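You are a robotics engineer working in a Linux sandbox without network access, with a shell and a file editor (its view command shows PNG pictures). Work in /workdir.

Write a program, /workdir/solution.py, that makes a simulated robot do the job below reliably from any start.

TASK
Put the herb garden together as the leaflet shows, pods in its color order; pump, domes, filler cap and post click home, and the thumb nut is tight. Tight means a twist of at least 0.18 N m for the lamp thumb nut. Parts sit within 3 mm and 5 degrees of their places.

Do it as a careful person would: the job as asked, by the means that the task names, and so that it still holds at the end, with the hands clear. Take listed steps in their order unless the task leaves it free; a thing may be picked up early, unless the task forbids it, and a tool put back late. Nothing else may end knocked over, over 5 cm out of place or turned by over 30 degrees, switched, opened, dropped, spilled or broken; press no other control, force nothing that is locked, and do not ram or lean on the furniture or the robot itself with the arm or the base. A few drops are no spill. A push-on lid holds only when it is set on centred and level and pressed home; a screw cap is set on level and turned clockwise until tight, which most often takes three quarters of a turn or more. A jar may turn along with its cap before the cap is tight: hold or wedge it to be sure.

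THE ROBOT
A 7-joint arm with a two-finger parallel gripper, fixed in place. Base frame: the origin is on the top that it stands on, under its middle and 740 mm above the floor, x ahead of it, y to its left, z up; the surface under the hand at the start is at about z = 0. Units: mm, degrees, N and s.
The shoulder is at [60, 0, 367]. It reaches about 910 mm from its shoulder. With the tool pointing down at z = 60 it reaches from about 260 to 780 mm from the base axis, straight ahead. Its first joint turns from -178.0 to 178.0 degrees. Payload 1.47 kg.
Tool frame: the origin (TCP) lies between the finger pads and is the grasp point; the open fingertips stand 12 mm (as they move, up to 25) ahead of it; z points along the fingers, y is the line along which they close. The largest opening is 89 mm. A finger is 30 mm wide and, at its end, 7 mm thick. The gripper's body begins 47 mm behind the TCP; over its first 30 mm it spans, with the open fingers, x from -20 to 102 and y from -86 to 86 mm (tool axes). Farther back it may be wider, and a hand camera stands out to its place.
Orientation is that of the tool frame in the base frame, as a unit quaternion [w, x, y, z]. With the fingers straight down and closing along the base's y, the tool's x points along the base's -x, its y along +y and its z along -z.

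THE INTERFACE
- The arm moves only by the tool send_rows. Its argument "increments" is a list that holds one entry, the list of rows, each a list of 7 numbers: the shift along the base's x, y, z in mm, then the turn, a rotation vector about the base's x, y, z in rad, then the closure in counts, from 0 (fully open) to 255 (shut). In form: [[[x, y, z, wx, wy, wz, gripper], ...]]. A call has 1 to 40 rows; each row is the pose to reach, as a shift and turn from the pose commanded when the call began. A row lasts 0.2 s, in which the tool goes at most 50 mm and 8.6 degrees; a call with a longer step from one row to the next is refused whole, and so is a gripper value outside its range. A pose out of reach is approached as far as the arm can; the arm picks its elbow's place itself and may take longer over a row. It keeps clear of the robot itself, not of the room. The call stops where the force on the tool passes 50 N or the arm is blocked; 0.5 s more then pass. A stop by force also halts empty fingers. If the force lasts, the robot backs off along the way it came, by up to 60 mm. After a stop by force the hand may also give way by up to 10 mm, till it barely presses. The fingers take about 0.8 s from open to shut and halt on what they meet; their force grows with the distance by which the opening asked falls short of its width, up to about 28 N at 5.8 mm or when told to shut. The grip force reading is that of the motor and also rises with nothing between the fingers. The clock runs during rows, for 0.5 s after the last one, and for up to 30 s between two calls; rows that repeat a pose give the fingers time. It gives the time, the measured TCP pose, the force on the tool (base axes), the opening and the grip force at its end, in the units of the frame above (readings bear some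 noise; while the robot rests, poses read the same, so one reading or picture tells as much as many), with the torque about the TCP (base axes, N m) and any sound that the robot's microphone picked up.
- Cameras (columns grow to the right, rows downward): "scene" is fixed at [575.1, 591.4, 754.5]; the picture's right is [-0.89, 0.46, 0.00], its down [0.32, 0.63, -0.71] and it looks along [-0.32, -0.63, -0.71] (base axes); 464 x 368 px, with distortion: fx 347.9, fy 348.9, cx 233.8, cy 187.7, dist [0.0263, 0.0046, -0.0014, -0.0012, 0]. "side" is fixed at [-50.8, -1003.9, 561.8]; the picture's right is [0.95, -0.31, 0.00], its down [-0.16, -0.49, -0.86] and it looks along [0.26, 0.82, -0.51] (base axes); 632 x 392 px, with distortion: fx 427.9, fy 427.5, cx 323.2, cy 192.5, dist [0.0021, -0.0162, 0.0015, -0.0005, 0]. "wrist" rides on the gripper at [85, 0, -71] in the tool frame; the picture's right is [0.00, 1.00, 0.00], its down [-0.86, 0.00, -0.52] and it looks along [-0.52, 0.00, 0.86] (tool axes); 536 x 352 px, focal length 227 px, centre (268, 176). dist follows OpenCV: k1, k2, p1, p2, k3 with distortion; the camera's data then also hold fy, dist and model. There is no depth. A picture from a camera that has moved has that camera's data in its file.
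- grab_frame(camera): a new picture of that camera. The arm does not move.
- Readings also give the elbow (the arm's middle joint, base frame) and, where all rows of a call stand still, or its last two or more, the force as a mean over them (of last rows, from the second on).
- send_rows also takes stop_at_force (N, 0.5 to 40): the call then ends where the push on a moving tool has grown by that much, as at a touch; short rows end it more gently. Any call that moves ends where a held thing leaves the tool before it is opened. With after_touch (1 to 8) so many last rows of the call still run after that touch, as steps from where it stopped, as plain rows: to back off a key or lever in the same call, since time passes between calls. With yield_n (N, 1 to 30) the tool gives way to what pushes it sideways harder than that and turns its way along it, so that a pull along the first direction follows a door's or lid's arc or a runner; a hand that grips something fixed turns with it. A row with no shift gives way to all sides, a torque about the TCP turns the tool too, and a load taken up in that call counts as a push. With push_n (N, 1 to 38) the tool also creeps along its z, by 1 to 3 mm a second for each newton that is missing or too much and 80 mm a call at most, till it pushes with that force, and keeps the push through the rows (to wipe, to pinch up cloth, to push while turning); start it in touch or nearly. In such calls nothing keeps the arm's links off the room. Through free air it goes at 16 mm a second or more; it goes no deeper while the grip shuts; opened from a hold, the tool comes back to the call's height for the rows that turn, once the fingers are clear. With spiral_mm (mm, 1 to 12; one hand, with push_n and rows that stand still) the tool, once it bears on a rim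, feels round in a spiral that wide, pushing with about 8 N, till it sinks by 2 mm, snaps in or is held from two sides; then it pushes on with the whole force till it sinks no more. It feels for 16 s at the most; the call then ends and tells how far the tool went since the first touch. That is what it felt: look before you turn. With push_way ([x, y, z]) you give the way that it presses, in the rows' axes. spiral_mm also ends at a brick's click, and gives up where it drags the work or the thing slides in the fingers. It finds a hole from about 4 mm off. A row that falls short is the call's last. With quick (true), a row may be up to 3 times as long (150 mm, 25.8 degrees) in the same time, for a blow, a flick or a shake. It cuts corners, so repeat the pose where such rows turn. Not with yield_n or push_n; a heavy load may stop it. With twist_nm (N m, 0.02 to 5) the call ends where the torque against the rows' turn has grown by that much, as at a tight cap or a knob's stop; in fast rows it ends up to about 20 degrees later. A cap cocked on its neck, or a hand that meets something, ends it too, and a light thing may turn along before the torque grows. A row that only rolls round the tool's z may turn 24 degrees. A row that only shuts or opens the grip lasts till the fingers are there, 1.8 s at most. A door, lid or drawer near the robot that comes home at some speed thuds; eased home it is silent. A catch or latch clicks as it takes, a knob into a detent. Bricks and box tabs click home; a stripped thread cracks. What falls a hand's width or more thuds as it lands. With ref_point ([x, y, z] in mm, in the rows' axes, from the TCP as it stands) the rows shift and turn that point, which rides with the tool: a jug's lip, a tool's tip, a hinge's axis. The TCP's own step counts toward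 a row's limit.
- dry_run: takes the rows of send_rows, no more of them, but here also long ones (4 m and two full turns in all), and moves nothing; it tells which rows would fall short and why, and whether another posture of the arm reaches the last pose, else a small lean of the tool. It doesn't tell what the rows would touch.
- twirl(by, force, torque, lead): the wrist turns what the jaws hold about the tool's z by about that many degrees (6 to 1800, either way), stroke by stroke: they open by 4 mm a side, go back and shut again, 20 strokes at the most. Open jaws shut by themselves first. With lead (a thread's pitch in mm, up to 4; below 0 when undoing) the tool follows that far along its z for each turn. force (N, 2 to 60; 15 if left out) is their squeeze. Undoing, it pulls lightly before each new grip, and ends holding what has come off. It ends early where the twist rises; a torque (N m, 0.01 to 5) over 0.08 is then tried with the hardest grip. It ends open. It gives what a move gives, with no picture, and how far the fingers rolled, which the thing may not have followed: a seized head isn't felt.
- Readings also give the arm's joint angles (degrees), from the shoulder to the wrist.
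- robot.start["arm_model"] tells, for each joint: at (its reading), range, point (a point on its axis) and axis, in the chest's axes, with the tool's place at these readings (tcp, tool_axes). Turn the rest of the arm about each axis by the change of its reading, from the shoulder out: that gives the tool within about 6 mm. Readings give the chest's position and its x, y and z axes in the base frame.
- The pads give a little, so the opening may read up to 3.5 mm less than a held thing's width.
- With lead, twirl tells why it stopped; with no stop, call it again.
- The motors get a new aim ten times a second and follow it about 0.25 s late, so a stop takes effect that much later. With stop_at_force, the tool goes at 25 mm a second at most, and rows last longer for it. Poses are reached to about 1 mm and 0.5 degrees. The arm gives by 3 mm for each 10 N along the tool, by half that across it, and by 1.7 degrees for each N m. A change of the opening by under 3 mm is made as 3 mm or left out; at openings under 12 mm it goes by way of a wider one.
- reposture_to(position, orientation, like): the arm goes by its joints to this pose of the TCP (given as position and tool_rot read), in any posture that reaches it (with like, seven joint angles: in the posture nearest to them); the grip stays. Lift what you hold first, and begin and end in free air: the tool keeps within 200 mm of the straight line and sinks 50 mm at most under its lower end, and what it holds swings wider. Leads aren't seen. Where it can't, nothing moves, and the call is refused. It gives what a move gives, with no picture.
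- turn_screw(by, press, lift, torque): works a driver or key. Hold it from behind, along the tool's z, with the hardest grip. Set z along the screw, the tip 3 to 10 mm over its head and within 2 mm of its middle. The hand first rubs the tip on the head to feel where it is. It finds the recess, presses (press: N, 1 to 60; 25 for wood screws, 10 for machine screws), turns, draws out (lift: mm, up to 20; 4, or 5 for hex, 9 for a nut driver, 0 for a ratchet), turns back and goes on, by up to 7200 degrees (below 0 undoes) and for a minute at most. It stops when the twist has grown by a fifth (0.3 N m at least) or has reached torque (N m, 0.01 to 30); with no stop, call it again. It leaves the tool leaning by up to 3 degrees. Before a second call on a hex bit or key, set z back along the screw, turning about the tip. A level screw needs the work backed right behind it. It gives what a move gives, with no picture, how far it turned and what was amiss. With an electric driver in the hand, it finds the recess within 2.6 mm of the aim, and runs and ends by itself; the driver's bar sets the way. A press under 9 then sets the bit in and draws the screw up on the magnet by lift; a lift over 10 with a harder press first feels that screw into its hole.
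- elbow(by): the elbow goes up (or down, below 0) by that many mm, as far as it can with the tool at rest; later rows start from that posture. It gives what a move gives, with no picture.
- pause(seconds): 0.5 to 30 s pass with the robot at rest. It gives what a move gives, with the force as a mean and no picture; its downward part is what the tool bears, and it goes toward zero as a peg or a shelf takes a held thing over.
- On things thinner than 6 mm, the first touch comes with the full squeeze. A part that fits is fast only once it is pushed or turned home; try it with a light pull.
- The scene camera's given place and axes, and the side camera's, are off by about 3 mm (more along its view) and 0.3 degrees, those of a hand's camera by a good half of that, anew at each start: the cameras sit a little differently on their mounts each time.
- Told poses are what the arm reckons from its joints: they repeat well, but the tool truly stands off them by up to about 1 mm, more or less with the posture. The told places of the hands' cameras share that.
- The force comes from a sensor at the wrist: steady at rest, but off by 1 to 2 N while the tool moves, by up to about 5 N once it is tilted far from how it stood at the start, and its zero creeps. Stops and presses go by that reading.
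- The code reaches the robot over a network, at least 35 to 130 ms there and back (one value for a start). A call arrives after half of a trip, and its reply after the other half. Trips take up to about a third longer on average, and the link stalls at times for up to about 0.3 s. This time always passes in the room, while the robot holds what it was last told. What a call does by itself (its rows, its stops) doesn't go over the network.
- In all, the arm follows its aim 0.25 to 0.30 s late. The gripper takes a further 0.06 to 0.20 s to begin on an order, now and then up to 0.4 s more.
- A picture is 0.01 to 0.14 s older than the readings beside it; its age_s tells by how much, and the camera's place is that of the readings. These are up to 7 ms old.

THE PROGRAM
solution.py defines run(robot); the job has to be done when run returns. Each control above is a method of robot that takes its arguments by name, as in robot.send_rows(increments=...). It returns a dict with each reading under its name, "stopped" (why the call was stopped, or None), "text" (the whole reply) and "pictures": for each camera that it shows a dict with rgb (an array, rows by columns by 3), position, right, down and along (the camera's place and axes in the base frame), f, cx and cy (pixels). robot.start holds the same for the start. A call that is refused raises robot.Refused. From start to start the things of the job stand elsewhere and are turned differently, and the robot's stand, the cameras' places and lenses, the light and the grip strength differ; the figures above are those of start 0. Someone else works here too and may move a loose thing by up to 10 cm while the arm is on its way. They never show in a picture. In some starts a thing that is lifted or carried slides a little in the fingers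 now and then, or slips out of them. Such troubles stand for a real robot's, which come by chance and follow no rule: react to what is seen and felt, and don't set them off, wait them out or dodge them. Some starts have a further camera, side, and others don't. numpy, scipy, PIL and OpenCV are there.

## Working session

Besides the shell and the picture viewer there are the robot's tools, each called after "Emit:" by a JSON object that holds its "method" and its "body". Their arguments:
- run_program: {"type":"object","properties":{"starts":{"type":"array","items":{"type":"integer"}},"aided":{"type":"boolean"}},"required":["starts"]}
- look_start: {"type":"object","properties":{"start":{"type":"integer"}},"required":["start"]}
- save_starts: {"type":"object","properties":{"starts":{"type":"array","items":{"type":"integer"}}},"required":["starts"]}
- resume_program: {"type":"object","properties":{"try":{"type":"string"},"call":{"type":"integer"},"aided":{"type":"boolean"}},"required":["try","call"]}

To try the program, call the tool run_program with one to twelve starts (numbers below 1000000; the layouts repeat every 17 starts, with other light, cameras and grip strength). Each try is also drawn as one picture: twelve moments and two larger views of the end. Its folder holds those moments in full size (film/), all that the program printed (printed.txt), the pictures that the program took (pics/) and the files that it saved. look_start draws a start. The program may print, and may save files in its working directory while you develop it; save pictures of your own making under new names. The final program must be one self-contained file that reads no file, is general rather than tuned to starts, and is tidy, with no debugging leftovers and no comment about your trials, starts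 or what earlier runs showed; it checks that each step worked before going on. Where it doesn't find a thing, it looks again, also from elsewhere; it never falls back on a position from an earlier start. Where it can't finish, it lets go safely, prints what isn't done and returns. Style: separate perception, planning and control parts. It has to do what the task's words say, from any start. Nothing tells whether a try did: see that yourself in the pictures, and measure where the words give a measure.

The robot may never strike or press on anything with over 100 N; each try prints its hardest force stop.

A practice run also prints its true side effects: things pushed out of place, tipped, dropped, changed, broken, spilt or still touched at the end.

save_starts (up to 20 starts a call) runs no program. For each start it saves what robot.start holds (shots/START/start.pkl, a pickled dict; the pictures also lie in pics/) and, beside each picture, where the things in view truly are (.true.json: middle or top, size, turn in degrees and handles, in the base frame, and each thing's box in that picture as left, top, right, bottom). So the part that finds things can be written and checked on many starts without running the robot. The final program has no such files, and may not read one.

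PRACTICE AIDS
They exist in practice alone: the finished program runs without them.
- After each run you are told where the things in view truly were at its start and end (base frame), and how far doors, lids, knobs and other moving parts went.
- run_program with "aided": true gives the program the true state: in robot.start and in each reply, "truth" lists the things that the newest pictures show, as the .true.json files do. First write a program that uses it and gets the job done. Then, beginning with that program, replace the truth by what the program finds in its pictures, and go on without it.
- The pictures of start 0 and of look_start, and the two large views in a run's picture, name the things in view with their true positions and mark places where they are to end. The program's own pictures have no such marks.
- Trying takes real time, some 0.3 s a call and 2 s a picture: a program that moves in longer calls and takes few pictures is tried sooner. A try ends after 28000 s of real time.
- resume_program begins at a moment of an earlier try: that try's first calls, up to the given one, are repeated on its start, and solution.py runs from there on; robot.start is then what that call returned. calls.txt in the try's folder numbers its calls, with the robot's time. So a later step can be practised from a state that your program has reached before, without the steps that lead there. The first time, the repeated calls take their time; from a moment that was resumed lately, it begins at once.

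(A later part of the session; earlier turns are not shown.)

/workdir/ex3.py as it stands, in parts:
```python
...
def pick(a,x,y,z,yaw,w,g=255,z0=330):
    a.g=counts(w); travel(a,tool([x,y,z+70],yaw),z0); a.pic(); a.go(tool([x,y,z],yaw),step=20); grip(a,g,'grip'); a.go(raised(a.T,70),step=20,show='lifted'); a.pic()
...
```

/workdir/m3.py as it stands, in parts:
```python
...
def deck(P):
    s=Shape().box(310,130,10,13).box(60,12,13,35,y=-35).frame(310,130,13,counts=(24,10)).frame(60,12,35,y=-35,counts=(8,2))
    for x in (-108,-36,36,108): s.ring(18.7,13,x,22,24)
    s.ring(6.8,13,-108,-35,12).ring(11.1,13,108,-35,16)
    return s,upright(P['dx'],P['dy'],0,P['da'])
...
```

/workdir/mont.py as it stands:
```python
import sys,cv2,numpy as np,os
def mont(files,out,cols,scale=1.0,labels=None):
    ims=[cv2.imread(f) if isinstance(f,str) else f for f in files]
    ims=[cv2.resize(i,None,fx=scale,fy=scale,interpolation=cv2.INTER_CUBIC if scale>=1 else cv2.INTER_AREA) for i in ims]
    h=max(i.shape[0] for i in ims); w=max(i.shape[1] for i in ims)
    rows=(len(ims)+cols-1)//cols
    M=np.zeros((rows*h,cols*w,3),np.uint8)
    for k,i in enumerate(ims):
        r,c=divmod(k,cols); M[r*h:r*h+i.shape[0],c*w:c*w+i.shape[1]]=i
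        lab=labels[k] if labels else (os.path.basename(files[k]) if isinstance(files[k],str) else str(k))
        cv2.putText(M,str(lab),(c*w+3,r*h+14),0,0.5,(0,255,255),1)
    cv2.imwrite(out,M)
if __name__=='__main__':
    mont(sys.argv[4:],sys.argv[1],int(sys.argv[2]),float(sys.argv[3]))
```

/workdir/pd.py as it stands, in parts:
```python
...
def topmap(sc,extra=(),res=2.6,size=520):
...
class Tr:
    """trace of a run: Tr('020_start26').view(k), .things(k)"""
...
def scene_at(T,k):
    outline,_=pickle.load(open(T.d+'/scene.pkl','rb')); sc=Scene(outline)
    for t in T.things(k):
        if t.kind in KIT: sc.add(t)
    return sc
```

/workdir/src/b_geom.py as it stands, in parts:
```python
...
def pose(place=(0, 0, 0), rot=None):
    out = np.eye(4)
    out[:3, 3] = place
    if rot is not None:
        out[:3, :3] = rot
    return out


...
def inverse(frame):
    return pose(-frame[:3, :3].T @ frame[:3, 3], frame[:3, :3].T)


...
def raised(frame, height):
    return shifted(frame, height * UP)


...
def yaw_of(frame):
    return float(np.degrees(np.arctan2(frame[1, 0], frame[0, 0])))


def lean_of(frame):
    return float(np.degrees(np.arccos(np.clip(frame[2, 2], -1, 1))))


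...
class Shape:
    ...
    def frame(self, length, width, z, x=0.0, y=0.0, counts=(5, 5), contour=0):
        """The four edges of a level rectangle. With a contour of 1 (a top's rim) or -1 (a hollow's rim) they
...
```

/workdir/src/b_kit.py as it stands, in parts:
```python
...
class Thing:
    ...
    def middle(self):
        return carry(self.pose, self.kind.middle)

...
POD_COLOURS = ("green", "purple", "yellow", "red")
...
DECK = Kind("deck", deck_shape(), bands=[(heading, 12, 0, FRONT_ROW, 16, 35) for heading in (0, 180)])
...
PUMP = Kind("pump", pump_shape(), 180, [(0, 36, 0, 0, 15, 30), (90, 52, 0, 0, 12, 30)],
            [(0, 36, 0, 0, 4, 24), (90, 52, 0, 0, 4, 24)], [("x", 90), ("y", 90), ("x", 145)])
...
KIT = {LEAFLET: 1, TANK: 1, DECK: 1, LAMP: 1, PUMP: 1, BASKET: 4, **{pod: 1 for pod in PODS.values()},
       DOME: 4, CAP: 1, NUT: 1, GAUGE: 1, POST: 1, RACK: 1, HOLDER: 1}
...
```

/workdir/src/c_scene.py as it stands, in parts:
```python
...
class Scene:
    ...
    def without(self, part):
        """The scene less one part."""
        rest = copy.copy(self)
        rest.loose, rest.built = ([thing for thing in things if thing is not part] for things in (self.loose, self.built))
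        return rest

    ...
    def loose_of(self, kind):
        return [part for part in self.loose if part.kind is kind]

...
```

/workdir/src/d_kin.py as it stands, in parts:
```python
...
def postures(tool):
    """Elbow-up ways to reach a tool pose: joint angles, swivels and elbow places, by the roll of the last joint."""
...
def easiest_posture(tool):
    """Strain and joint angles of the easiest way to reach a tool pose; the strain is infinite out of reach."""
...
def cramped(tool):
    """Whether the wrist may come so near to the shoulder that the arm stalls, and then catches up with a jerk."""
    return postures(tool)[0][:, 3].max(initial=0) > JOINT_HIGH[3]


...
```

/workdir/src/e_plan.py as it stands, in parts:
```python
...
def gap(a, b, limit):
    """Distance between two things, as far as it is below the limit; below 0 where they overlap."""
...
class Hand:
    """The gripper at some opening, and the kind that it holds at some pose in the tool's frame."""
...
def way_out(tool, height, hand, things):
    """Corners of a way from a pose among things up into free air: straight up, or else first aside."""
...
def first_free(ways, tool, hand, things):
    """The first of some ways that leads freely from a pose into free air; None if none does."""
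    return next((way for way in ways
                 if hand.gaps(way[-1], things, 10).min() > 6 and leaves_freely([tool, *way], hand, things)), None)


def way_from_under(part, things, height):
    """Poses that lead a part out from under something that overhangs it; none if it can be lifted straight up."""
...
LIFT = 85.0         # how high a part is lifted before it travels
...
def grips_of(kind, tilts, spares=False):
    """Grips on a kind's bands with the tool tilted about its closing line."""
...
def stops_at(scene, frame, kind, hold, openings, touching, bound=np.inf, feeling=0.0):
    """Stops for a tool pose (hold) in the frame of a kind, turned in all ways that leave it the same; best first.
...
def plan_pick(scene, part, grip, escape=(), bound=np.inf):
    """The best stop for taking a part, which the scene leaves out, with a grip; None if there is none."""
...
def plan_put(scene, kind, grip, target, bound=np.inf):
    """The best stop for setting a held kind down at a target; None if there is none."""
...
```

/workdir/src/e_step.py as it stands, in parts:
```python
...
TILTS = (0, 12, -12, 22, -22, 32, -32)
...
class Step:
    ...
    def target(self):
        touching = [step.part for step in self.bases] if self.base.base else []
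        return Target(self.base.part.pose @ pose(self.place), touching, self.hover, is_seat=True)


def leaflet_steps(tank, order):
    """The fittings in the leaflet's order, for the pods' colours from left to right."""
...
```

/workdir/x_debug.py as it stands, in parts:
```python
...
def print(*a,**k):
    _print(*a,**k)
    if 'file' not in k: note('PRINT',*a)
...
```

```bash
cd /workdir && cat src/f_ctrl.py src/g_job.py
```

```text
# =============================================================================
# 4. Control
# =============================================================================

class Trouble(Exception):
    """A step went otherwise than planned; the job looks again and tries anew."""


class Dropped(Trouble):
    """The part has left the fingers."""


def counts_for(opening):
    """The gripper's closure for an opening."""
    return float(np.interp(opening, (0, 19.6, 36.4, 88.8), (255, 200, 150, 0)))


def stiffness_at(tool):
    """About how hard (N for each mm) the arm presses down; it is much stiffer near its base."""
    return float(np.clip(3.3 * (420 / np.linalg.norm(tool[:2, 3] - SHOULDER[:2])) ** 2, 2.5, 25))


class Arm:
    """The robot's calls, with the readings of the last one."""

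    def __init__(self, robot):
        self.robot, self.mount = robot, Mount()
        self.closure = 0.0
        self.held_width = None      # the opening at which a part is held
        self.sounds = []
        self._read(robot.start)

    def _read(self, reply):
        w, x, y, z = reply["tool_rot"]
        self.tool = pose(reply["position"], Rotation.from_quat([x, y, z, w]).as_matrix())
        self.joints = np.array(reply["joint angles"])
        self.opening = reply["gripper_width"]
        self.force, self.stopped = np.array(reply["force"]), reply.get("stopped")
        if reply.get("heard"):
            self.sounds.append(str(reply["heard"]))
        if self.held_width is not None and self.opening < self.held_width - 2:
            self.held_width = None
            raise Dropped("the part has left the fingers")

    def _call(self, name, **arguments):
        try:
            reply = getattr(self.robot, name)(**arguments)
        except self.robot.Refused as refusal:
            raise Trouble(f"the robot refused a move ({refusal})") from None
        self._read(reply)

    @property
    def clicked(self):
        return any("snap" in sound or "click" in sound for sound in self.sounds)

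    def above(self, tool):
        return self.tool[2, 3] - tool[2, 3]

    def picture(self):
        return self.robot.grab_frame(camera="wrist")["pictures"]["wrist"], self.tool, self.opening

    def look(self):
        return View(*self.picture(), self.mount)

    def _rows(self, tools, **options):
        back = self.tool[:3, :3].T
        rows = [[*(tool[:3, 3] - self.tool[:3, 3]), *rotvec(tool[:3, :3] @ back), self.closure] for tool in tools]
        self._call("send_rows", increments=[np.array(rows).tolist()], **options)

    def follow(self, tools, **options):
        """Runs through poses, in as many calls as it takes; tells whether the last one was reached."""
        tools, misses = list(tools), 0
        while tools:
            tools[:1] = between(self.tool, tools[0], 48, 8.4)
            turns = np.array([np.linalg.norm(rotvec(tool[:3, :3] @ self.tool[:3, :3].T)) for tool in tools[:40]])
            count = int(np.argmax(np.r_[turns > 2.6, True]))
            self._rows(tools[:count], **options)
            missed = not close(self.tool, tools[count - 1], 6)
            misses += missed
            if self.stopped or misses > 1 or not close(self.tool, tools[count - 1], 20):
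                return False
            del tools[:count - missed]
        return True

    def glide(self, goal, step=20.0):
        """Goes straight to a pose, a step in each row."""
        if not self.follow(between(self.tool, goal, step)):
            raise Trouble(f"a straight move fell short ({self.stopped})")

    def settle(self, goal):
        """Takes out what is left between the tool and a pose nearby."""
        for _ in range(2):
            if not close(self.tool, goal, 0.35):
                self.glide(goal, 10)

    def feel(self, goal, force, step=4.0):
        """Goes straight to a pose, but stops at a touch; tells whether it got there. A stop counts as a touch
        once it has come twice at one place."""
        step = min(step, max(16 / stiffness_at(goal), 1.0))
        for _ in range(4):
            before = self.tool
            if self.follow(between(self.tool, goal, step), stop_at_force=force):
                return True
            if close(self.tool, goal, 1) or close(self.tool, before, 1.5) or "blocked" in str(self.stopped):
                break
            step = min(step, 2.0) if close(self.tool, goal, 30) else step
        return close(self.tool, goal, 1)

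    def shift(self, by, step=8.0):
        """Moves by an offset, whatever the tool is bearing on."""
        self._rows(between(self.tool, shifted(self.tool, by), step))

    def lean_on(self, force, **options):
        """Keeps a light push straight down for a moment."""
        self._rows([self.tool] * 8, push_n=force, push_way=[0, 0, -1], **options)

    def feel_round(self, unladen):
        """Feels round in a spiral for the hole that the held part has just missed."""
        self.lean_on(9, spiral_mm=5)
        bearing = self.force[2] - unladen[2]
        if bearing > 3:
            self.shift((bearing - 1.5) / stiffness_at(self.tool) * UP)

    def bear_down(self, force, depth, unladen):
        """Presses straight down in small steps, giving way sideways, until it has reached a force or a depth or
        something clicks; then it takes the push off again."""
        start, asked = self.tool[:3, 3], np.zeros(3)
        for _ in range(24):
            push, moved = self.force - unladen, self.tool[:3, 3] - start
            if self.clicked or push[2] > force - 1.5 or moved[2] < -depth:
                break
            step = np.r_[0.1 * push[:2] - 0.5 * moved[:2], -min(7, force - push[2]) / stiffness_at(self.tool)]
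            self.shift(step)
            asked += step
            if self.stopped:
                return
        if asked.any():
            self.shift(self.tool[:3, 3] - start - asked)

    def swing(self, joints):
        """Goes straight by the joints to a posture; where that is refused, rows trace the tool's way."""
        goal = forward(joints)[3]
        x, y, z, w = Rotation.from_matrix(goal[:3, :3]).as_quat().tolist()
        try:
            self._read(self.robot.reposture_to(position=goal[:3, 3].tolist(), orientation=[w, x, y, z],
                                               like=joints.tolist()))
        except self.robot.Refused:
            tools = [self.tool, *(forward(angles)[3] for angles in joint_line(self.joints, joints))]
            self.follow([tool for a, b in zip(tools, tools[1:]) for tool in between(a, b, 40, 8)])
        if self.stopped or not close(self.tool, goal, 8):
            raise Trouble(f"the arm fell short of its way ({self.stopped})")

    def set_jaws(self, opening):
        self.held_width = None
        closure = 0.0 if opening >= FULL_OPENING else counts_for(opening)
        if closure != self.closure:
            self.closure = closure
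            self._rows([self.tool])

    def grasp(self, width, opening=0.0):
        """Shuts the jaws toward an opening, on something of that width."""
        self.set_jaws(opening)
        if not width - 4.5 < self.opening < width + 3.5:
            raise Trouble(f"the jaws shut to {self.opening:.0f} mm instead of {width:.0f} mm")
        self.held_width = self.opening

    def twirl(self, degrees, torque, lead):
        """Turns what is between the jaws along its thread; tells whether the twist has risen to the torque."""
        self.held_width = None
        self._call("twirl", by=degrees, torque=torque, lead=lead)
        self.closure = counts_for(self.opening)
        return "twist" in str(self.stopped)


# =============================================================================
# 5. The job
# =============================================================================

TOUCH = 5.0                 # N, the push that counts as a touch
FULL_PUSH = 40.0            # N, more than any part needs to click
PUSH_IN_GRIP = {DOME: 8.0, PUMP: 22.0, CAP: 22.0, POST: 22.0}   # N, what the grip passes on without sliding
DOME_SQUEEZE = 5.0          # by how much the jaws shut on a dome, which must not be squeezed hard
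PROUD = 4.0                 # a part that stands higher than this above its seat sits badly
NUT_TWIST, NUT_LEAD = 0.27, 1.25
ASLANT = (10, 0, -10, LOOK_DOWN, 25)    # the tilts, best first, from which it shows how a part lies
INSERTIONS = 2              # how often a part is offered to its seat in one grip
PECKS, GOLDEN_ANGLE = 48, 137.5

# Levels above which the hand travels: over anything at all, and over the small loose parts wherever they may be.
OVER_ALL, OVER_PARTS = Thing(TABLE, upright(0, 0, 268)), Thing(TABLE, upright(0, 0, 66))

INNER_RING = survey_ring(390, 450, np.linspace(-115, 85, 9), 90)
OUTER_RINGS = (survey_ring(600, 410, np.linspace(-100, 100, 11), -90),
               survey_ring(330, 420, np.linspace(-100, 100, 8), -90),
               survey_ring(560, 410, np.linspace(-110, 110, 11), 90))


class Job:
    """The arm, what it knows of the table, and what it holds."""

    def __init__(self, robot):
        self.arm, self.scene, self.load, self.steps = Arm(robot), None, None, []
        self.aim = None         # the tool pose that the hand last made for
        self.lost_at = None     # where to look first for a part that has gone missing

    def attempt(self, name, action, tries):
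        """Does an action, and after each trouble anew; tells whether it came through."""
        for _ in range(tries):
            self.aim = None
            try:
                action()
                return True
            except Trouble as trouble:
                print(f"{name}: {trouble}")
                if self.aim is not None and not isinstance(trouble, Dropped):
                    self.scene.shunned.append(self.aim)
        return False

    # ---- Getting about ----

    @property
    def hand(self):
        return Hand(self.load.grip.width, self.load.kind, self.load.in_hand) if self.load else Hand(self.arm.opening)

    def travel(self, goal, level=OVER_PARTS):
        """Goes through free air to a pose; from a posture that has no way there, the arm is eased first."""
        arm, things = self.arm, [*(self.scene.things if self.scene else [Thing(STAND, np.eye(4))]), level]
        stations = route(arm.joints, goal, self.hand, things)
        if stations is None and np.isfinite(strain_at(goal, arm.opening, things)):
            self.rise_to(HIGH_UP)
            arm.follow(way_to_ease(arm.joints, self.hand, things))
            stations = route(arm.joints, goal, self.hand, things)
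        if stations is None:
            raise Trouble("there is no free way")
        for joints in stations:
            arm.swing(joints)

    def approach(self, stop):
        """Travels to where the way in to a stop begins."""
        self.aim = stop.tool
        self.travel(stop.way_in[-1])

    def leave(self, corners, planned_start):
        """Follows a way out that was planned from a pose close to the tool's."""
        error = inverse(planned_start) @ self.arm.tool
        tools = [tool @ error for tool in (planned_start, *corners)]
        if not self.arm.follow([tool for a, b in zip(tools, tools[1:]) for tool in between(a, b, 14, 4)]):
            raise Trouble(f"the way out was blocked ({self.arm.stopped})")

    def get_clear(self):
        """Brings the hand from wherever it is into free air."""
        arm = self.arm
        if self.hand.gaps(arm.tool, [*self.scene.things, OVER_PARTS], 25).min() < (20 if self.load else 6):
            if not self.load:
                arm.set_jaws(min(arm.opening + 8, FULL_OPENING))
            arm.shift(8 * UP)
            corners = way_out(arm.tool, LIFT, self.hand, self.scene.things) or [raised(arm.tool, LIFT)]
            self.leave(corners, arm.tool)

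    def rise_to(self, height):
        """Goes straight up to a height, or as far as the arm can."""
        if self.arm.tool[2, 3] < height:
            self.arm.follow(between(self.arm.tool, raised(self.arm.tool, height - self.arm.tool[2, 3]), 30))

    # ---- Looking ----

    def tour(self, ring):
        """Pictures from those poses of a ring that can be reached over the table, beginning at its nearer end."""
        scene, pictures = self.scene, []
        if scene:
            ring = [tool for tool in ring if scene.on_table(tool[None, :3, 3], 110)[0]]
        blind = not scene or scene.lacking([LEAFLET, TANK, HOLDER])
        self.arm.set_jaws(FULL_OPENING)
        for tool in ring[::-1] if ring and apart(ring[-1], self.arm.tool) < apart(ring[0], self.arm.tool) else ring:
            try:
                self.rise_to(HIGH_UP if blind else 150)
                self.travel(tool, OVER_ALL if blind else OVER_PARTS)
                pictures.append(self.arm.picture())
            except Trouble as trouble:
                print(f"a view is left out: {trouble}")
        return pictures

    def views_from(self, ring):
        return [View(*picture, self.arm.mount) for picture in self.tour(ring)]

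    def views_at(self, point, distance, count, tilts=(LOOK_DOWN, 0, -35), subject=()):
        """Views of a point from up to so many different sides."""
        views, yaws = [], list(range(0, 360, 30))
        self.arm.set_jaws(FULL_OPENING)
        while len(views) < count:
            tool = plan_view(point, distance, [*self.scene.things, OVER_PARTS], yaws, tilts, subject)
            if tool is None:
                break
            yaws = [yaw for yaw in yaws if abs(wrap(yaw - yaw_of(tool) - 180)) > 70]
            try:
                self.travel(tool)
                views.append(self.arm.look())
            except Trouble as trouble:
                print(f"a view is left out: {trouble}")
                self.get_clear()
        return views

    def survey(self):
        """Finds the table, the kit and the leaflet, and reads the pods' order."""
        self.scene, mount = None, self.arm.mount
        pictures = self.tour(INNER_RING)
        if not pictures:
            raise Trouble("the arm cannot look over the table")
        mount.balance_on_wood([picture for picture, _, _ in pictures])
        views = [View(*picture, mount) for picture in pictures]
        outline = table_outline(views)
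        if outline is None:
            raise Trouble("the table cannot be made out")
        scene = self.scene = Scene(outline)
        for ring in OUTER_RINGS:
            views += self.views_from(ring)
            gather(scene, LARGE, views)
            calibrate(mount, [thing for thing in scene.things if thing.kind in (TANK, DECK, LAMP)], views, scene.blinds)
            read_table(scene, views)
            if not scene.lacking():
                break
        if scene.lacking([TANK, LEAFLET]):
            raise Trouble("the tank or the leaflet cannot be found")
        leaflet = scene.first(LEAFLET)
        order = read_order(views, leaflet)
        if order is None:
            panel = carry(leaflet.pose, LEAFLET_PODS.mean(axis=0))
            order = read_order(self.views_at(panel, 200, 3, (20, 0, 35, LOOK_DOWN), [leaflet]), leaflet)
< truncated lines 331-355 >
...elf.lost_at, [], list(self.scene.loose)
        self.lost_at = None
        if centre is not None:
            views = self.views_at(np.r_[centre[:2], 30], 350, 3, (-5, LOOK_DOWN, 10, -35))
            locate_garden(scene, scene.built[0].middle, views)
            self.pick_out(kind, views, centre, 300)
        for ring in (INNER_RING, *OUTER_RINGS):
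            if scene.lacking([kind]):
                views = views[-12:] + self.views_from(ring)
                self.pick_out(kind, views)
        return [part for part in scene.loose if part.kind is kind and part not in known]

    # ---- Taking a part ----

    def measure(self, part):
        """Measures a loose part from where the hand is; gives how far that has moved it."""
        sighting, before = sight_again(self.scene, part, [self.arm.look()]), part.middle
        if not present(sighting, 0.45):
            raise Trouble("the part is not where it was")
        part.pose = sighting.thing.pose
        return np.linalg.norm(part.middle - before)

    def take(self, transfer, by_feel=False):
        """Takes a part as planned and lifts it. If that fails, the part is looked for anew."""
        arm, part, grip, stop = self.arm, transfer.part, transfer.grip, transfer.pick
        unplace = inverse(part.pose)
        arm.set_jaws(grip.wide)
        self.approach(stop)
        try:
            doubtful = not by_feel and (self.measure(part) > 3 or len(stop.way_in) > 1)
            for corner in stop.way_in[::-1]:
                arm.glide(part.pose @ unplace @ corner, 10)
            if doubtful:
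                self.measure(part)
                arm.glide(part.pose @ unplace @ stop.way_in[0], 10)
            if not arm.feel(part.pose @ unplace @ stop.tool, TOUCH):
                raise Trouble("the fingers met something on their way to the part")
            arm.settle(part.pose @ unplace @ stop.tool)
            arm.grasp(grip.width, grip.width - DOME_SQUEEZE if part.kind is DOME else 0.0)
        finally:
            self.forget(part)
        self.load, self.lost_at = Load(Thing(part.kind, part.pose @ stop.spin), grip, arm.look(), self.scene.blinds), None
        self.leave(stop.way_out, stop.tool)

    def fetch(self, step):
        """Gets a part for a step into the hand, in a grip with which it can be fitted."""
        scene, first_choice = self.scene, []
        if self.lost_at is not None or not scene.loose_of(step.kind):
            first_choice = self.look_for(step.kind)
        for _ in range(4):
            transfer = plan_step(scene, step, first_choice) or plan_step(scene, step, scene.loose_of(step.kind))
            if transfer is None:
                for part in scene.loose_of(step.kind):
                    self.forget(part)
                raise Trouble("no part for it can be found and reached")
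            self.take(transfer)
            if transfer.target.is_seat:
                return
            first_choice = [self.set_down(transfer.target)]
        raise Trouble("the part cannot be got into the right grip")

    # ---- Setting a part down ----

    def hover(self, target):
        """Carries the part over a target and sees, against two backgrounds, how it sits in the fingers.
        Gives the stop there and the views."""
        arm, stop = self.arm, plan_put(self.scene, self.load.kind, self.load.grip, target)
        if stop is None:
            self.load.attempts = INSERTIONS
            raise Trouble("the part cannot be set down in this grip")
        self.approach(stop)
        views = [arm.look()]
        self.rise_to(arm.tool[2, 3] + 30)
        views.append(arm.look())
        self.load.follow(views)
        return stop, views

    def let_go(self):
        self.arm.set_jaws(self.load.grip.loose)
        self.load = None

    def set_down(self, target):
        """Sets the part down at a target that is not its seat, and gives it as it stands there."""
        arm, part = self.arm, Thing(self.load.kind, target.pose)
        stop, _ = self.hover(target)
        goal = target.pose @ stop.spin @ inverse(self.load.in_hand)
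        arm.glide(raised(goal, target.hover), 14)
        if arm.feel(raised(goal, 20), TOUCH):
            arm.feel(raised(goal, -8), 3, 2)
        if arm.above(goal) > 12 * (1 + self.load.refusals):
            self.load.refusals += 1
            raise Trouble("the part meets something on its way down")
        self.let_go()
        self.scene.loose.append(part)
        self.leave(stop.way_out, stop.tool)
        return part

    def put_aside(self):
        """Sets the part down wherever there is room. How it has come to rest will be looked at anew; only the post,
        which is tall and hard to see, stays in the scene."""
        target = plan_aside(self.scene, self.load.thing(self.arm.tool), self.load.grip, self.load.origin)
        if target is None:
            self.load.attempts = 0
            raise Trouble("there is no room to set the part down")
        part = self.set_down(target)
        if part.kind is not POST:
            self.forget(part)

    # ---- Fitting a part ----

    def lower(self, step, goal):
        """Lowers the part toward its seat until it touches; gives how far it stands above the seat then."""
        arm = self.arm
        if arm.feel(raised(goal, step.entry + 4), TOUCH):
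            arm.settle(raised(goal, step.entry + 4))
            arm.feel(raised(goal, -3), TOUCH, 3)
        return arm.above(goal)

    def lay_in(self, step, goal):
        """Lays the deck in the tank; while its lip meets the rim, it is tried a little to each side."""
        for offset in 1.7 * self.load.attempts * np.array([(0, 0), (-1, 0), (1, 0), (0, -1), (0, 1)]):
            height = self.lower(step, shifted(goal, step.target.pose[:3, :2] @ offset))
            if height < step.rim:
                return
            self.arm.shift(10 * UP)
            if height > step.entry + 3:
                break
        raise Trouble("the deck does not go into the tank")

    def peck(self, step, goal):
        """Tries a long part, which a spiral would only swing in the fingers, at places ever further round the one
        where it has missed its hole."""
        arm, clear = self.arm, max(self.arm.above(goal), step.entry) + 3.5
        for number in range(2, PECKS):
            aim = shifted(goal, np.sqrt(number) * turn("z", GOLDEN_ANGLE * number)[:, 0])
            arm.follow([raised(arm.tool, clear - arm.above(goal)), raised(aim, clear)])
            arm.feel(raised(aim, -3), TOUCH, 2.5)
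            if arm.above(goal) < step.rim:
                return

    def push_in(self, step, goal):
        """Brings the part into its hole and down to its seat, as firmly as the grip allows."""
        arm, unladen = self.arm, self.arm.force
        if self.lower(step, goal) > step.rim and not arm.clicked:
            if step.kind in IN_HOLDER:
                self.peck(step, goal)
            else:
                arm.feel_round(unladen)
        if 6 < arm.above(goal) < step.rim and not arm.clicked:
            arm.feel(raised(arm.tool, -arm.above(goal)), 2 * TOUCH, 3)
        if arm.above(goal) < step.rim and (step.kind in CLICKING or arm.above(goal) > 1.5):
            arm.bear_down(PUSH_IN_GRIP.get(step.kind, 2 * TOUCH), arm.above(goal) + 1.5, unladen)
        step.fast = step.kind in CLICKING and arm.clicked
        if arm.above(goal) > min(step.rim + 1, 8) and not step.fast:
            raise Trouble(f"the part stops {arm.above(goal):.0f} mm above its seat")

    def insert(self, step):
        """Carries the part over its seat, measures both, and lets it go in the seat."""
        arm, scene, load = self.arm, self.scene, self.load
        load.attempts += 1
        stop, views = self.hover(step.target)
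        doubt = 0.5 if step.kind is DECK else 2.0       # the deck hides most of the tank
        held = [load.thing(view.tool) for view in views]
        if not measure_garden(scene, step.base.part, step.target.pose[:3, 3], views, held, doubt):
            self.rise_to(arm.tool[2, 3] + 120)
            if not find_again(scene, scene.built, [arm.look()], [load.thing(arm.tool)]):
                load.attempts = INSERTIONS
            raise Trouble("the garden is not where it was")
        goal = step.target.pose @ stop.spin @ inverse(load.in_hand)
        arm.glide(raised(goal, step.hover), 10)
        arm.sounds.clear()
        if step.kind is NUT:
            self.lower(step, goal)
            arm.lean_on(4)
            self.load = None
            self.build_in(step)
            self.turn_nut(step)
        else:
            (self.lay_in if step.kind is DECK else self.push_in)(step, goal)
            self.let_go()
            self.build_in(step)
        self.leave(stop.way_out, stop.tool)

    def build_in(self, step):
        step.part = Thing(step.kind, step.target.pose)
        self.scene.built.append(step.part)

    def unseat(self, step):
        """Notes that a step's part is not in its seat after all."""
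        self.scene.built.remove(step.part)
        self.lost_at, step.part, step.proud, step.fast = step.part.middle, None, None, False

    def check(self, step):
        """Makes sure by pictures, from other sides too if need be, that the part is in its seat."""
        if not (seated(self.scene, step.part, [self.arm.look()])
                or seated(self.scene, step.part, self.views_at(step.part.middle, 240, 2))):
            step.proud = PROUD / 2
            raise Trouble("the part is not seen in its seat")

    def retrieve(self, step):
        """Takes a part that sits badly off its seat again."""
        part = Thing(step.kind, raised(step.target.pose, step.proud))
        self.unseat(step)
        transfer = to_seat(self.scene, part, step, np.inf)
        if transfer:
            self.scene.loose.append(part)
            self.take(transfer, by_feel=True)
            self.load.attempts = INSERTIONS

    # ---- Making a part fast ----

    def touch_top(self, step, force=0.0):
        """Sets the fingertips on a part in its seat and, unless it sits badly, presses with a force.
        Gives how far the part stands above its seat at the end."""
        arm, stop = self.arm, plan_touch(self.scene, step)
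        if stop is None:
            raise Trouble("the part's top cannot be reached")
        self.approach(stop)
        arm.set_jaws(CROWNS[step.kind][0])
        arm.glide(raised(stop.tool, 22), 10)
        unladen = arm.force
        arm.sounds.clear()
        missing = arm.feel(raised(stop.tool, -5), TOUCH, 3)
        if force and not missing and arm.above(stop.tool) < PROUD:
            arm.bear_down(force, PROUD + 2, unladen)
        height = arm.above(stop.tool)
        step.fast = step.fast or (step.kind in CLICKING and arm.clicked)
        if missing:
            self.unseat(step)
        self.leave(stop.way_in, stop.tool)
        if missing:
            raise Trouble("the part is not in its seat")
        return height

    def press(self, step):
        """Presses a part home: it has to click, or else bear the full push right down in its seat."""
        height = self.touch_top(step, FULL_PUSH)
        if not step.fast and height > 0:
            step.proud = height
            raise Trouble(f"the part does not click and stands {height:.1f} mm above its seat")

    def turn_nut(self, step):
        """Turns the nut between the jaws until it is tight or the arm has wound itself up, and lets it go."""
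        arm, posture = self.arm, self.arm.joints
        for _ in range(4):
            step.fast = arm.twirl(720, NUT_TWIST, NUT_LEAD)
            if arm.stopped or arm.opening < 25 or np.abs(arm.joints - posture)[:6].max() > 30:
                break
        arm.set_jaws(50)

    def tighten(self, step):
        """Goes on with the nut until it is tight and all the way down; one that has jammed higher up comes off."""
        arm, grip = self.arm, min(grips_of(NUT, (0,)), key=lambda grip: grip.drawback)
        for _ in range(4):
            height = self.touch_top(step)
            if step.fast and height < 2.5:
                return
            stop = plan_pick(self.scene.without(step.part), Thing(NUT, raised(step.target.pose, max(height, 0))), grip)
            if stop is None:
                break
            arm.set_jaws(grip.wide)
            self.approach(stop)
            if not arm.feel(stop.tool, TOUCH):
                break
            if step.fast:
                arm.twirl(-1080, 2 * NUT_TWIST, -NUT_LEAD)
                arm.set_jaws(grip.wide)
                step.proud = step.entry
                raise Trouble("the nut has jammed on its way down")
            self.turn_nut(step)
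            self.leave(stop.way_in, stop.tool)
        raise Trouble("the nut is not tight yet")

    # ---- A step as a whole ----

    def advance(self, step):
        """Does what is left of a step, from whatever state a trouble has left."""
        if self.load and self.arm.held_width is None:
            fallen, self.load = self.load.thing(self.arm.tool), None
            self.lost_at = fallen.middle
            if apart(fallen.pose, step.target.pose) < 20:
                self.build_in(step)
        self.get_clear()
        if step.proud is not None:
            self.retrieve(step)
        if self.load and self.load.attempts >= INSERTIONS:
            self.put_aside()
            middle = self.scene.built[0].middle
            locate_garden(self.scene, middle, self.views_at(middle, 380, 2))
        if step.part is None:
            if not self.load:
                self.fetch(step)
            self.insert(step)
        if step.kind is NUT:
            self.tighten(step)
        elif not step.fast:
            self.check(step)
            if step.kind in CLICKING:
                self.press(step)
        step.done = True

    def stand_down(self):
        """Sets down what the hand holds and brings the hand clear."""
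        if self.arm.held_width is None:
            self.load = None
        self.get_clear()
        if self.load:
            self.put_aside()

    def give_up_load(self):
        """Lowers what the hand still holds onto whatever is under it, and lets it go there."""
        if self.load and self.arm.held_width is not None:
            self.arm.feel(raised(self.arm.tool, -self.arm.tool[2, 3]), TOUCH)
            self.let_go()
            self.rise_to(HIGH_UP)


def run(robot):
    job = Job(robot)
    if not job.attempt("survey", job.survey, 3):
        print("Not done: nothing is put together.")
        return
    for step in job.steps:
        if not job.attempt(step.name, functools.partial(job.advance, step), 12):
            if not job.attempt("standing down", job.stand_down, 3):
                job.attempt("letting go", job.give_up_load, 2)
            print("Not done: " + ", ".join(step.name for step in job.steps if not step.done) + ".")
            return
    print("The herb garden is put together.")
```

```bash
cd /workdir && cat > t87.py <<'EOF'
exec(open('/workdir/pd.py').read())
T=Tr('038_start79'); k=max(T.tr); sc=scene_at(T,k)
print(k,[ (t.kind.name,t.middle.round().tolist(),round(yaw_of(t.pose))) for t in sc.things if t.kind in KIT])
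steps=leaflet_steps(sc.built[0],POD_COLOURS)
p=sc.loose_of(PUMP)[0]; sc.loose.remove(p); sc.built.append(p); steps[0].part=p
st=steps[1]; deck=sc.loose_of(DECK)[0]; s2=sc.without(deck)
for g in grips_of(DECK,TILTS):
    put=plan_put(s2,DECK,g,st.target); pick=plan_pick(s2,deck,g,way_from_under(deck,s2.things,LIFT+45))
    info=[]
    for spin in DECK.spins:
        tool=st.target.pose@spin@g.frame
        info.append((round(easiest_posture(tool)[0],1),bool(cramped(tool)),bool(cramped(raised(tool,30))),round(postures(tool)[0][:,3].max(initial=0),1)))
    print(round(180-lean_of(g.frame)),g.frame[:3,3].round(),round(yaw_of(g.frame)),'put',put and round(put.strain,1),'pick',pick and round(pick.strain,1),info)
EOF
OMP_NUM_THREADS=1 timeout 500 python3 t87.py
```

```text
88 [('leaflet', [553.0, 283.0, 134.0], -45), ('holder', [644.0, -42.0, 31.0], -44), ('rack', [589.0, -131.0, 15.0], 135), ('lamp', [462.0, 158.0, 12.0], -42), ('post', [622.0, -22.0, 144.0], -44), ('gauge', [669.0, -66.0, 57.0], 4), ('yellow pod', [451.0, -234.0, 32.0], 0), ('red pod', [592.0, 51.0, 32.0], 0), ('filler cap', [513.0, -404.0, 12.0], 0), ('purple pod', [619.0, -358.0, 32.0], 0), ('green pod', [557.0, -259.0, 32.0], 0), ('thumb nut', [799.0, -150.0, 11.0], 0), ('dome', [302.0, 453.0, 18.0], 0), ('basket', [405.0, -168.0, 28.0], 0), ('basket', [747.0, 52.0, 28.0], 0), ('dome', [143.0, 378.0, 18.0], 0), ('basket', [695.0, -266.0, 28.0], 0), ('basket', [749.0, -331.0, 28.0], 0), ('dome', [21.0, 302.0, 18.0], 0), ('dome', [-67.0, 248.0, 18.0], 0), ('deck', [176.0, 255.0, 18.0], 46), ('pump', [311.0, 49.0, 31.0], -46), ('tank', [326.0, 63.0, 44.0], -46)]
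0 [ -0. -35.  41.] 180 put 1.8 pick None [(np.float64(0.8), False, False, np.float64(176.9))]
0 [ -0. -35.  43.] 180 put 1.6 pick None [(np.float64(0.8), False, False, np.float64(176.9))]
0 [ -0. -35.  46.] 180 put 1.6 pick None [(np.float64(0.8), False, False, np.float64(176.8))]
0 [ -0. -35.  48.] 180 put 1.6 pick None [(np.float64(0.8), False, False, np.float64(176.8))]
0 [ -0. -35.  51.] 180 put 1.7 pick None [(np.float64(0.8), False, False, np.float64(176.8))]
12 [ -4. -35.  43.] 180 put None pick None [(np.float64(1.1), True, True, np.float64(182.3))]
12 [ -4. -35.  45.] 180 put None pick None [(np.float64(1.1), True, True, np.float64(182.4))]
12 [ -5. -35.  48.] 180 put None pick None [(np.float64(1.2), True, True, np.float64(182.4))]
12 [ -5. -35.  50.] 180 put None pick None [(np.float64(1.2), True, True, np.float64(182.5))]
12 [-11. -35.  42.] 180 put None pick None [(np.float64(1.2), True, True, np.float64(182.8))]
12 [-11. -35.  44.] 180 put None pick None [(np.float64(1.2), True, True, np.float64(182.9))]
12 [-12. -35.  46.] 180 put None pick None [(np.float64(1.3), True, True, np.float64(183.0))]
12 [-12. -35.  49.] 180 put None pick None [(np.float64(1.3), True, True, np.float64(183.0))]
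12 [  4. -35.  42.] 180 put None pick None [(np.float64(1.1), True, True, np.float64(181.6))]
12 [  3. -35.  44.] 180 put None pick None [(np.float64(1.1), True, True, np.float64(181.7))]
12 [  3. -35.  47.] 180 put None pick None [(np.float64(1.1), True, True, np.float64(181.8))]
12 [  2. -35.  49.] 180 put None pick None [(np.float64(1.1), True, True, np.float64(181.9))]
12 [  2. -35.  52.] 180 put None pick None [(np.float64(1.1), True, True, np.float64(181.9))]
12 [  4. -35.  43.] 180 put 1.2 pick None [(np.float64(0.5), False, False, np.float64(169.5))]
12 [  4. -35.  45.] 180 put 1.0 pick None [(np.float64(0.5), False, False, np.float64(169.5))]
12 [  5. -35.  48.] 180 put 0.9 pick None [(np.float64(0.5), False, False, np.float64(169.3))]
12 [  5. -35.  50.] 180 put 0.9 pick None [(np.float64(0.5), False, False, np.float64(169.2))]
12 [ -4. -35.  42.] 180 put 1.3 pick None [(np.float64(0.5), False, False, np.float64(170.6))]
12 [ -3. -35.  44.] 180 put 1.1 pick None [(np.float64(0.5), False, False, np.float64(170.5))]
12 [ -3. -35.  47.] 180 put 1.0 pick None [(np.float64(0.5), False, False, np.float64(170.4))]
12 [ -2. -35.  49.] 180 put 1.0 pick None [(np.float64(0.5), False, False, np.float64(170.3))]
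12 [ -2. -35.  52.] 180 put 1.0 pick None [(np.float64(0.5), False, False, np.float64(170.2))]
12 [ 11. -35.  42.] 180 put 1.3 pick None [(np.float64(0.5), False, False, np.float64(168.6))]
12 [ 11. -35.  44.] 180 put 1.1 pick None [(np.float64(0.5), False, False, np.float64(168.5))]
12 [ 12. -35.  46.] 180 put 0.9 pick None [(np.float64(0.4), False, False, np.float64(168.4))]
12 [ 12. -35.  49.] 180 put 0.9 pick None [(np.float64(0.4), False, False, np.float64(168.3))]
22 [ -8. -35.  44.] 180 put None pick None [(np.float64(1.2), True, True, np.float64(184.9))]
22 [ -9. -35.  47.] 180 put None pick None [(np.float64(1.3), True, True, np.float64(185.0))]
22 [-10. -35.  49.] 180 put None pick None [(np.float64(1.3), True, True, np.float64(185.1))]
22 [-15. -35.  44.] 180 put None pick None [(np.float64(1.3), True, True, np.float64(185.2))]
22 [-16. -35.  46.] 180 put None pick None [(np.float64(1.4), True, True, np.float64(185.3))]
22 [  1. -35.  42.] 180 put None pick None [(np.float64(1.2), True, True, np.float64(184.4))]
22 [ -0. -35.  45.] 180 put None pick None [(np.float64(1.2), True, True, np.float64(184.5))]
22 [ -1. -35.  47.] 180 put None pick None [(np.float64(1.2), True, True, np.float64(184.7))]
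22 [ -2. -35.  49.] 180 put None pick None [(np.float64(1.3), True, True, np.float64(184.8))]
22 [ -3. -35.  52.] 180 put None pick None [(np.float64(1.3), True, True, np.float64(184.9))]
22 [  8. -35.  44.] 180 put 1.4 pick None [(np.float64(0.5), False, False, np.float64(162.4))]
22 [  9. -35.  47.] 180 put 1.2 pick None [(np.float64(0.5), False, False, np.float64(162.3))]
22 [ 10. -35.  49.] 180 put 1.1 pick None [(np.float64(0.5), False, False, np.float64(162.1))]
22 [ -1. -35.  42.] 180 put 1.6 pick None [(np.float64(0.5), False, False, np.float64(163.7))]
22 [  0. -35.  45.] 180 put 1.4 pick None [(np.float64(0.5), False, False, np.float64(163.6))]
22 [  1. -35.  47.] 180 put 1.2 pick None [(np.float64(0.5), False, False, np.float64(163.4))]
22 [  2. -35.  49.] 180 put 1.1 pick None [(np.float64(0.5), False, False, np.float64(163.2))]
22 [  3. -35.  52.] 180 put 1.1 pick None [(np.float64(0.5), False, False, np.float64(163.1))]
22 [ 15. -35.  44.] 180 put 1.4 pick None [(np.float64(0.5), False, False, np.float64(161.3))]
22 [ 16. -35.  46.] 180 put 1.3 pick None [(np.float64(0.5), False, False, np.float64(161.1))]
32 [-11. -35.  43.] 180 put None pick None [(np.float64(1.2), True, True, np.float64(185.2))]
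32 [-12. -35.  45.] 180 put None pick None [(np.float64(1.2), True, True, np.float64(185.3))]
32 [-13. -35.  47.] 180 put None pick None [(np.float64(1.3), True, True, np.float64(185.4))]
32 [-19. -35.  43.] 180 put None pick None [(np.float64(1.3), True, True, np.float64(185.2))]
32 [ -4. -35.  44.] 180 put None pick None [(np.float64(1.2), True, True, np.float64(185.1))]
32 [ -5. -35.  47.] 180 put None pick None [(np.float64(1.2), True, True, np.float64(185.3))]
32 [ -6. -35.  49.] 180 put None pick None [(np.float64(1.3), True, True, np.float64(185.4))]
32 [ -8. -35.  51.] 180 put None pick None [(np.float64(1.3), True, True, np.float64(185.5))]
32 [ 11. -35.  43.] 180 put 2.1 pick None [(np.float64(0.7), False, False, np.float64(154.9))]
32 [ 12. -35.  45.] 180 put 2.0 pick None [(np.float64(0.7), False, False, np.float64(154.7))]
32 [ 13. -35.  47.] 180 put 1.9 pick None [(np.float64(0.7), False, False, np.float64(154.5))]
32 [  4. -35.  44.] 180 put 2.1 pick None [(np.float64(0.8), False, False, np.float64(156.1))]
32 [  5. -35.  47.] 180 put 2.0 pick None [(np.float64(0.8), False, False, np.float64(155.9))]
32 [  6. -35.  49.] 180 put 2.0 pick None [(np.float64(0.9), False, False, np.float64(155.7))]
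32 [  8. -35.  51.] 180 put 1.9 pick None [(np.float64(0.9), False, False, np.float64(155.5))]
32 [ 19. -35.  43.] 180 put 2.1 pick None [(np.float64(0.6), False, False, np.float64(153.5))]
0 [  0. -35.  41.] 0 put 1.8 pick None [(np.float64(0.8), False, False, np.float64(176.9))]
0 [  0. -35.  43.] 0 put 1.6 pick None [(np.float64(0.8), False, False, np.float64(176.9))]
0 [  0. -35.  46.] 0 put 1.6 pick None [(np.float64(0.8), False, False, np.float64(176.8))]
0 [  0. -35.  48.] 0 put 1.6 pick None [(np.float64(0.8), False, False, np.float64(176.8))]
0 [  0. -35.  51.] 0 put 1.7 pick None [(np.float64(0.8), False, False, np.float64(176.8))]
12 [  4. -35.  43.] 0 put 1.0 pick None [(np.float64(0.4), False, False, np.float64(169.5))]
12 [  4. -35.  45.] 0 put 0.9 pick None [(np.float64(0.4), False, False, np.float64(169.5))]
12 [  5. -35.  48.] 0 put 0.8 pick None [(np.float64(0.3), False, False, np.float64(169.3))]
12 [  5. -35.  50.] 0 put 0.7 pick None [(np.float64(0.3), False, False, np.float64(169.2))]
12 [ 11. -35.  42.] 0 put 1.1 pick None [(np.float64(0.3), False, False, np.float64(168.6))]
12 [ 11. -35.  44.] 0 put 0.9 pick None [(np.float64(0.3), False, False, np.float64(168.5))]
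12 [ 12. -35.  46.] 0 put 0.7 pick None [(np.float64(0.3), False, False, np.float64(168.4))]
12 [ 12. -35.  49.] 0 put 0.7 pick None [(np.float64(0.3), False, False, np.float64(168.3))]
12 [ -4. -35.  42.] 0 put 1.2 pick None [(np.float64(0.4), False, False, np.float64(170.6))]
12 [ -3. -35.  44.] 0 put 1.0 pick None [(np.float64(0.4), False, False, np.float64(170.5))]
12 [ -3. -35.  47.] 0 put 0.9 pick None [(np.float64(0.4), False, False, np.float64(170.4))]
12 [ -2. -35.  49.] 0 put 0.8 pick None [(np.float64(0.4), False, False, np.float64(170.3))]
12 [ -2. -35.  52.] 0 put 0.8 pick None [(np.float64(0.4), False, False, np.float64(170.2))]
12 [ -4. -35.  43.] 0 put None pick None [(np.float64(1.1), True, True, np.float64(182.3))]
12 [ -4. -35.  45.] 0 put None pick None [(np.float64(1.1), True, True, np.float64(182.4))]
12 [ -5. -35.  48.] 0 put None pick None [(np.float64(1.2), True, True, np.float64(182.4))]
12 [ -5. -35.  50.] 0 put None pick None [(np.float64(1.2), True, True, np.float64(182.5))]
12 [  4. -35.  42.] 0 put None pick None [(np.float64(1.1), True, True, np.float64(181.6))]
12 [  3. -35.  44.] 0 put None pick None [(np.float64(1.1), True, True, np.float64(181.7))]
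12 [  3. -35.  47.] 0 put None pick None [(np.float64(1.1), True, True, np.float64(181.8))]
12 [  2. -35.  49.] 0 put None pick None [(np.float64(1.1), True, True, np.float64(181.9))]
12 [  2. -35.  52.] 0 put None pick None [(np.float64(1.1), True, True, np.float64(181.9))]
12 [-11. -35.  42.] 0 put None pick None [(np.float64(1.2), True, True, np.float64(182.8))]
12 [-11. -35.  44.] 0 put None pick None [(np.float64(1.2), True, True, np.float64(182.9))]
12 [-12. -35.  46.] 0 put None pick None [(np.float64(1.3), True, True, np.float64(183.0))]
12 [-12. -35.  49.] 0 put None pick None [(np.float64(1.3), True, True, np.float64(183.0))]
22 [  8. -35.  44.] 0 put 0.8 pick None [(np.float64(0.1), False, False, np.float64(162.4))]
22 [  9. -35.  47.] 0 put 0.7 pick None [(np.float64(0.1), False, False, np.float64(162.3))]
22 [ 10. -35.  49.] 0 put 0.6 pick None [(np.float64(0.1), False, False, np.float64(162.1))]
22 [ 15. -35.  44.] 0 put 0.8 pick None [(np.float64(0.1), False, False, np.float64(161.3))]
22 [ 16. -35.  46.] 0 put 0.7 pick None [(np.float64(0.1), False, False, np.float64(161.1))]
22 [ -1. -35.  42.] 0 put 1.0 pick None [(np.float64(0.1), False, False, np.float64(163.7))]
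22 [  0. -35.  45.] 0 put 0.9 pick None [(np.float64(0.1), False, False, np.float64(163.6))]
22 [  1. -35.  47.] 0 put 0.7 pick None [(np.float64(0.1), False, False, np.float64(163.4))]
22 [  2. -35.  49.] 0 put 0.6 pick None [(np.float64(0.1), False, False, np.float64(163.2))]
22 [  3. -35.  52.] 0 put 0.6 pick None [(np.float64(0.1), False, False, np.float64(163.1))]
22 [ -8. -35.  44.] 0 put None pick None [(np.float64(1.2), True, True, np.float64(184.9))]
22 [ -9. -35.  47.] 0 put None pick None [(np.float64(1.3), True, True, np.float64(185.0))]
22 [-10. -35.  49.] 0 put None pick None [(np.float64(1.3), True, True, np.float64(185.1))]
22 [  1. -35.  42.] 0 put None pick None [(np.float64(1.2), True, True, np.float64(184.4))]
22 [ -0. -35.  45.] 0 put None pick None [(np.float64(1.2), True, True, np.float64(184.5))]
22 [ -1. -35.  47.] 0 put None pick None [(np.float64(1.2), True, True, np.float64(184.7))]
22 [ -2. -35.  49.] 0 put None pick None [(np.float64(1.3), True, True, np.float64(184.8))]
22 [ -3. -35.  52.] 0 put None pick None [(np.float64(1.3), True, True, np.float64(184.9))]
22 [-15. -35.  44.] 0 put None pick None [(np.float64(1.3), True, True, np.float64(185.2))]
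22 [-16. -35.  46.] 0 put None pick None [(np.float64(1.4), True, True, np.float64(185.3))]
32 [ 11. -35.  43.] 0 put 1.2 pick None [(np.float64(0.0), False, False, np.float64(154.9))]
32 [ 12. -35.  45.] 0 put 1.1 pick None [(np.float64(0.0), False, False, np.float64(154.7))]
32 [ 13. -35.  47.] 0 put 0.9 pick None [(np.float64(0.0), False, False, np.float64(154.5))]
32 [ 19. -35.  43.] 0 put 1.2 pick None [(np.float64(0.0), False, False, np.float64(153.5))]
32 [  4. -35.  44.] 0 put 1.1 pick None [(np.float64(0.0), False, False, np.float64(156.1))]
32 [  5. -35.  47.] 0 put 1.0 pick None [(np.float64(0.0), False, False, np.float64(155.9))]
32 [  6. -35.  49.] 0 put 0.9 pick None [(np.float64(0.0), False, False, np.float64(155.7))]
32 [  8. -35.  51.] 0 put 0.8 pick None [(np.float64(0.0), False, False, np.float64(155.5))]
32 [-11. -35.  43.] 0 put None pick None [(np.float64(1.4), True, True, np.float64(185.2))]
32 [-12. -35.  45.] 0 put None pick None [(np.float64(1.3), True, True, np.float64(185.3))]
32 [-13. -35.  47.] 0 put None pick None [(np.float64(1.4), True, True, np.float64(185.4))]
32 [ -4. -35.  44.] 0 put None pick None [(np.float64(1.3), True, True, np.float64(185.1))]
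32 [ -5. -35.  47.] 0 put None pick None [(np.float64(1.3), True, True, np.float64(185.3))]
32 [ -6. -35.  49.] 0 put None pick None [(np.float64(1.3), True, True, np.float64(185.4))]
32 [ -8. -35.  51.] 0 put None pick None [(np.float64(1.3), True, True, np.float64(185.5))]
32 [-19. -35.  43.] 0 put None pick None [(np.float64(1.4), True, True, np.float64(185.2))]
```

```bash
cd /workdir && cat > t87.py <<'EOF'
exec(open('/workdir/pd.py').read())
T=Tr('038_start79'); k=max(T.tr); sc=scene_at(T,k)
steps=leaflet_steps(sc.built[0],POD_COLOURS)
p=sc.loose_of(PUMP)[0]; sc.loose.remove(p); sc.built.append(p); steps[0].part=p
st=steps[1]; deck=sc.loose_of(DECK)[0]; s2=sc.without(deck)
print(deck.pose.round(2), deck.stands)
print([(t.kind.name,round(gap(deck,t,60),1)) for t in s2.things if gap(deck,t,60)<60])
esc=way_from_under(deck,s2.things,LIFT+45); print('escape',len(esc),[ (e[:3,3]-deck.pose[:3,3]).round().tolist() for e in esc])
touching = [thing for thing in s2.things if gap(deck, thing, 4) < 3]
for g in grips_of(DECK,(0,22)):
    tool=deck.pose@g.frame
    e,j=easiest_posture(tool)
    stops=stops_at(s2,deck.pose,DECK,g.frame,(g.wide,g.width),touching)
    r=[]
    for s in stops:
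        load=Hand(g.width,DECK,inverse(g.frame))
        wo=first_free([[f@s.spin@g.frame for f in esc]],s.tool,load,s2.things) if esc else way_out(s.tool,LIFT,load,s2.things)
        wi=way_out(s.tool,65,Hand(g.wide),[*s2.things,deck])
        r.append((round(s.strain,1),bool(wo),bool(wi)))
    print(round(180-lean_of(g.frame)),round(yaw_of(g.frame)),round(e,1),j if j is None else j.round(),r)
cv2.imwrite('v/s.png',topmap(sc,res=2.0,size=700))
EOF
OMP_NUM_THREADS=1 timeout 500 python3 t87.py | head -40; grep -n "deck\|'tank" runs/038_start79/truth.json | head -5; python3 - <<'EOF'
import json
T=json.load(open('/workdir/runs/038_start79/truth.json'))
print(type(T), str(T)[:1500])
EOF
```

```text
[[  0.7  -0.7  -0.  175.6]
 [  0.7   0.7  -0.  254.7]
 [  0.    0.    1.    0. ]
 [  0.    0.    0.    1. ]] True
[('table', np.float64(-0.0)), ('stand', np.float64(20.3)), ('leaflet', np.float64(53.6)), ('dome', np.float64(51.7)), ('dome', np.float64(20.8)), ('dome', np.float64(55.4)), ('tank', np.float64(18.4))]
escape 27 [[0.0, 0.0, 12.0], [0.0, 0.0, 19.0], [0.0, 0.0, 25.0], [0.0, 0.0, 25.0], [0.0, 0.0, 25.0], [0.0, 7.0, 25.0], [7.0, 14.0, 25.0], [14.0, 21.0, 25.0], [21.0, 28.0, 25.0], [35.0, 28.0, 25.0], [42.0, 28.0, 25.0], [42.0, 28.0, 25.0], [42.0, 28.0, 25.0], [42.0, 28.0, 25.0], [42.0, 28.0, 25.0], [42.0, 28.0, 25.0], [42.0, 28.0, 31.0], [42.0, 35.0, 38.0], [42.0, 42.0, 44.0], [42.0, 42.0, 50.0], [42.0, 42.0, 56.0], [42.0, 42.0, 69.0], [42.0, 42.0, 81.0], [42.0, 42.0, 94.0], [42.0, 42.0, 106.0], [42.0, 42.0, 119.0], [42.0, 42.0, 125.0]]
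0 180 0.4 [  18.   21.   24.  159.  -75.    9. -111.] []
0 180 0.4 [  21.   19.   21.  159.  -71.    7. -114.] []
0 180 0.4 [  23.   18.   20.  160.  -68.    7. -117.] []
0 180 0.4 [  18.   18.   24.  160.  -68.    8. -117.] []
0 180 0.4 [  20.   17.   23.  161.  -64.    7. -120.] []
22 180 inf [  70.   34.   -1.  176.   10.  -51. -165.] []
22 180 inf [  70.   33.   -1.  177.   10.  -50. -165.] []
22 180 inf [  70.   32.   -1.  177.   10.  -50. -165.] []
22 180 inf [  69.   35.    0.  177.   11.  -53. -165.] []
22 180 inf [  69.   34.    0.  177.   11.  -52. -165.] []
22 180 inf [  70.   34.   -3.  175.    9.  -49. -165.] []
22 180 inf [  70.   33.   -3.  175.    9.  -49. -165.] []
22 180 inf [  70.   32.   -3.  176.    9.  -49. -165.] []
22 180 inf [  71.   31.   -3.  176.    9.  -48. -165.] []
22 180 inf [  71.   30.   -3.  177.    9.  -48. -165.] []
0 0 0.4 [ 93.  20. -18. 159.  72.   6. -42.] []
0 0 0.4 [ 21.  19.  21. 159. -71.   7.  66.] []
0 0 0.4 [ 96.  18. -21. 160.  69.   7. -39.] []
0 0 0.4 [ 94.  17. -20. 161.  65.   6. -36.] []
0 0 0.4 [ 20.  17.  23. 161. -64.   7.  60.] []
22 0 0.0 [ 52.  21.   4. 148.   4.  33.   6.] []
22 0 0.0 [ 52.  21.   4. 147.   4.  34.   6.] []
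22 0 0.0 [ 52.  20.   4. 147.   4.  34.   6.] []
22 0 0.0 [ 52.  22.   4. 146.   4.  34.   6.] []
22 0 0.0 [ 52.  21.   4. 146.   4.  34.   6.] []
22 0 0.0 [ 52.  21.   4. 149.   4.  32.   6.] []
22 0 0.0 [ 52.  20.   4. 149.   4.  33.   6.] []
22 0 0.0 [ 52.  20.   4. 149.   4.  33.   6.] []
22 0 0.0 [ 52.  19.   4. 149.   4.  34.   6.] []
22 0 0.0 [ 52.  19.   4. 149.   4.  34.   6.] []grep: runs/038_start79/truth.json: No such file or directory
Traceback (most recent call last):
  File "<stdin>", line 2, in <module>
FileNotFoundError: [Errno 2] No such file or directory: '/workdir/runs/038_start79/truth.json'
```

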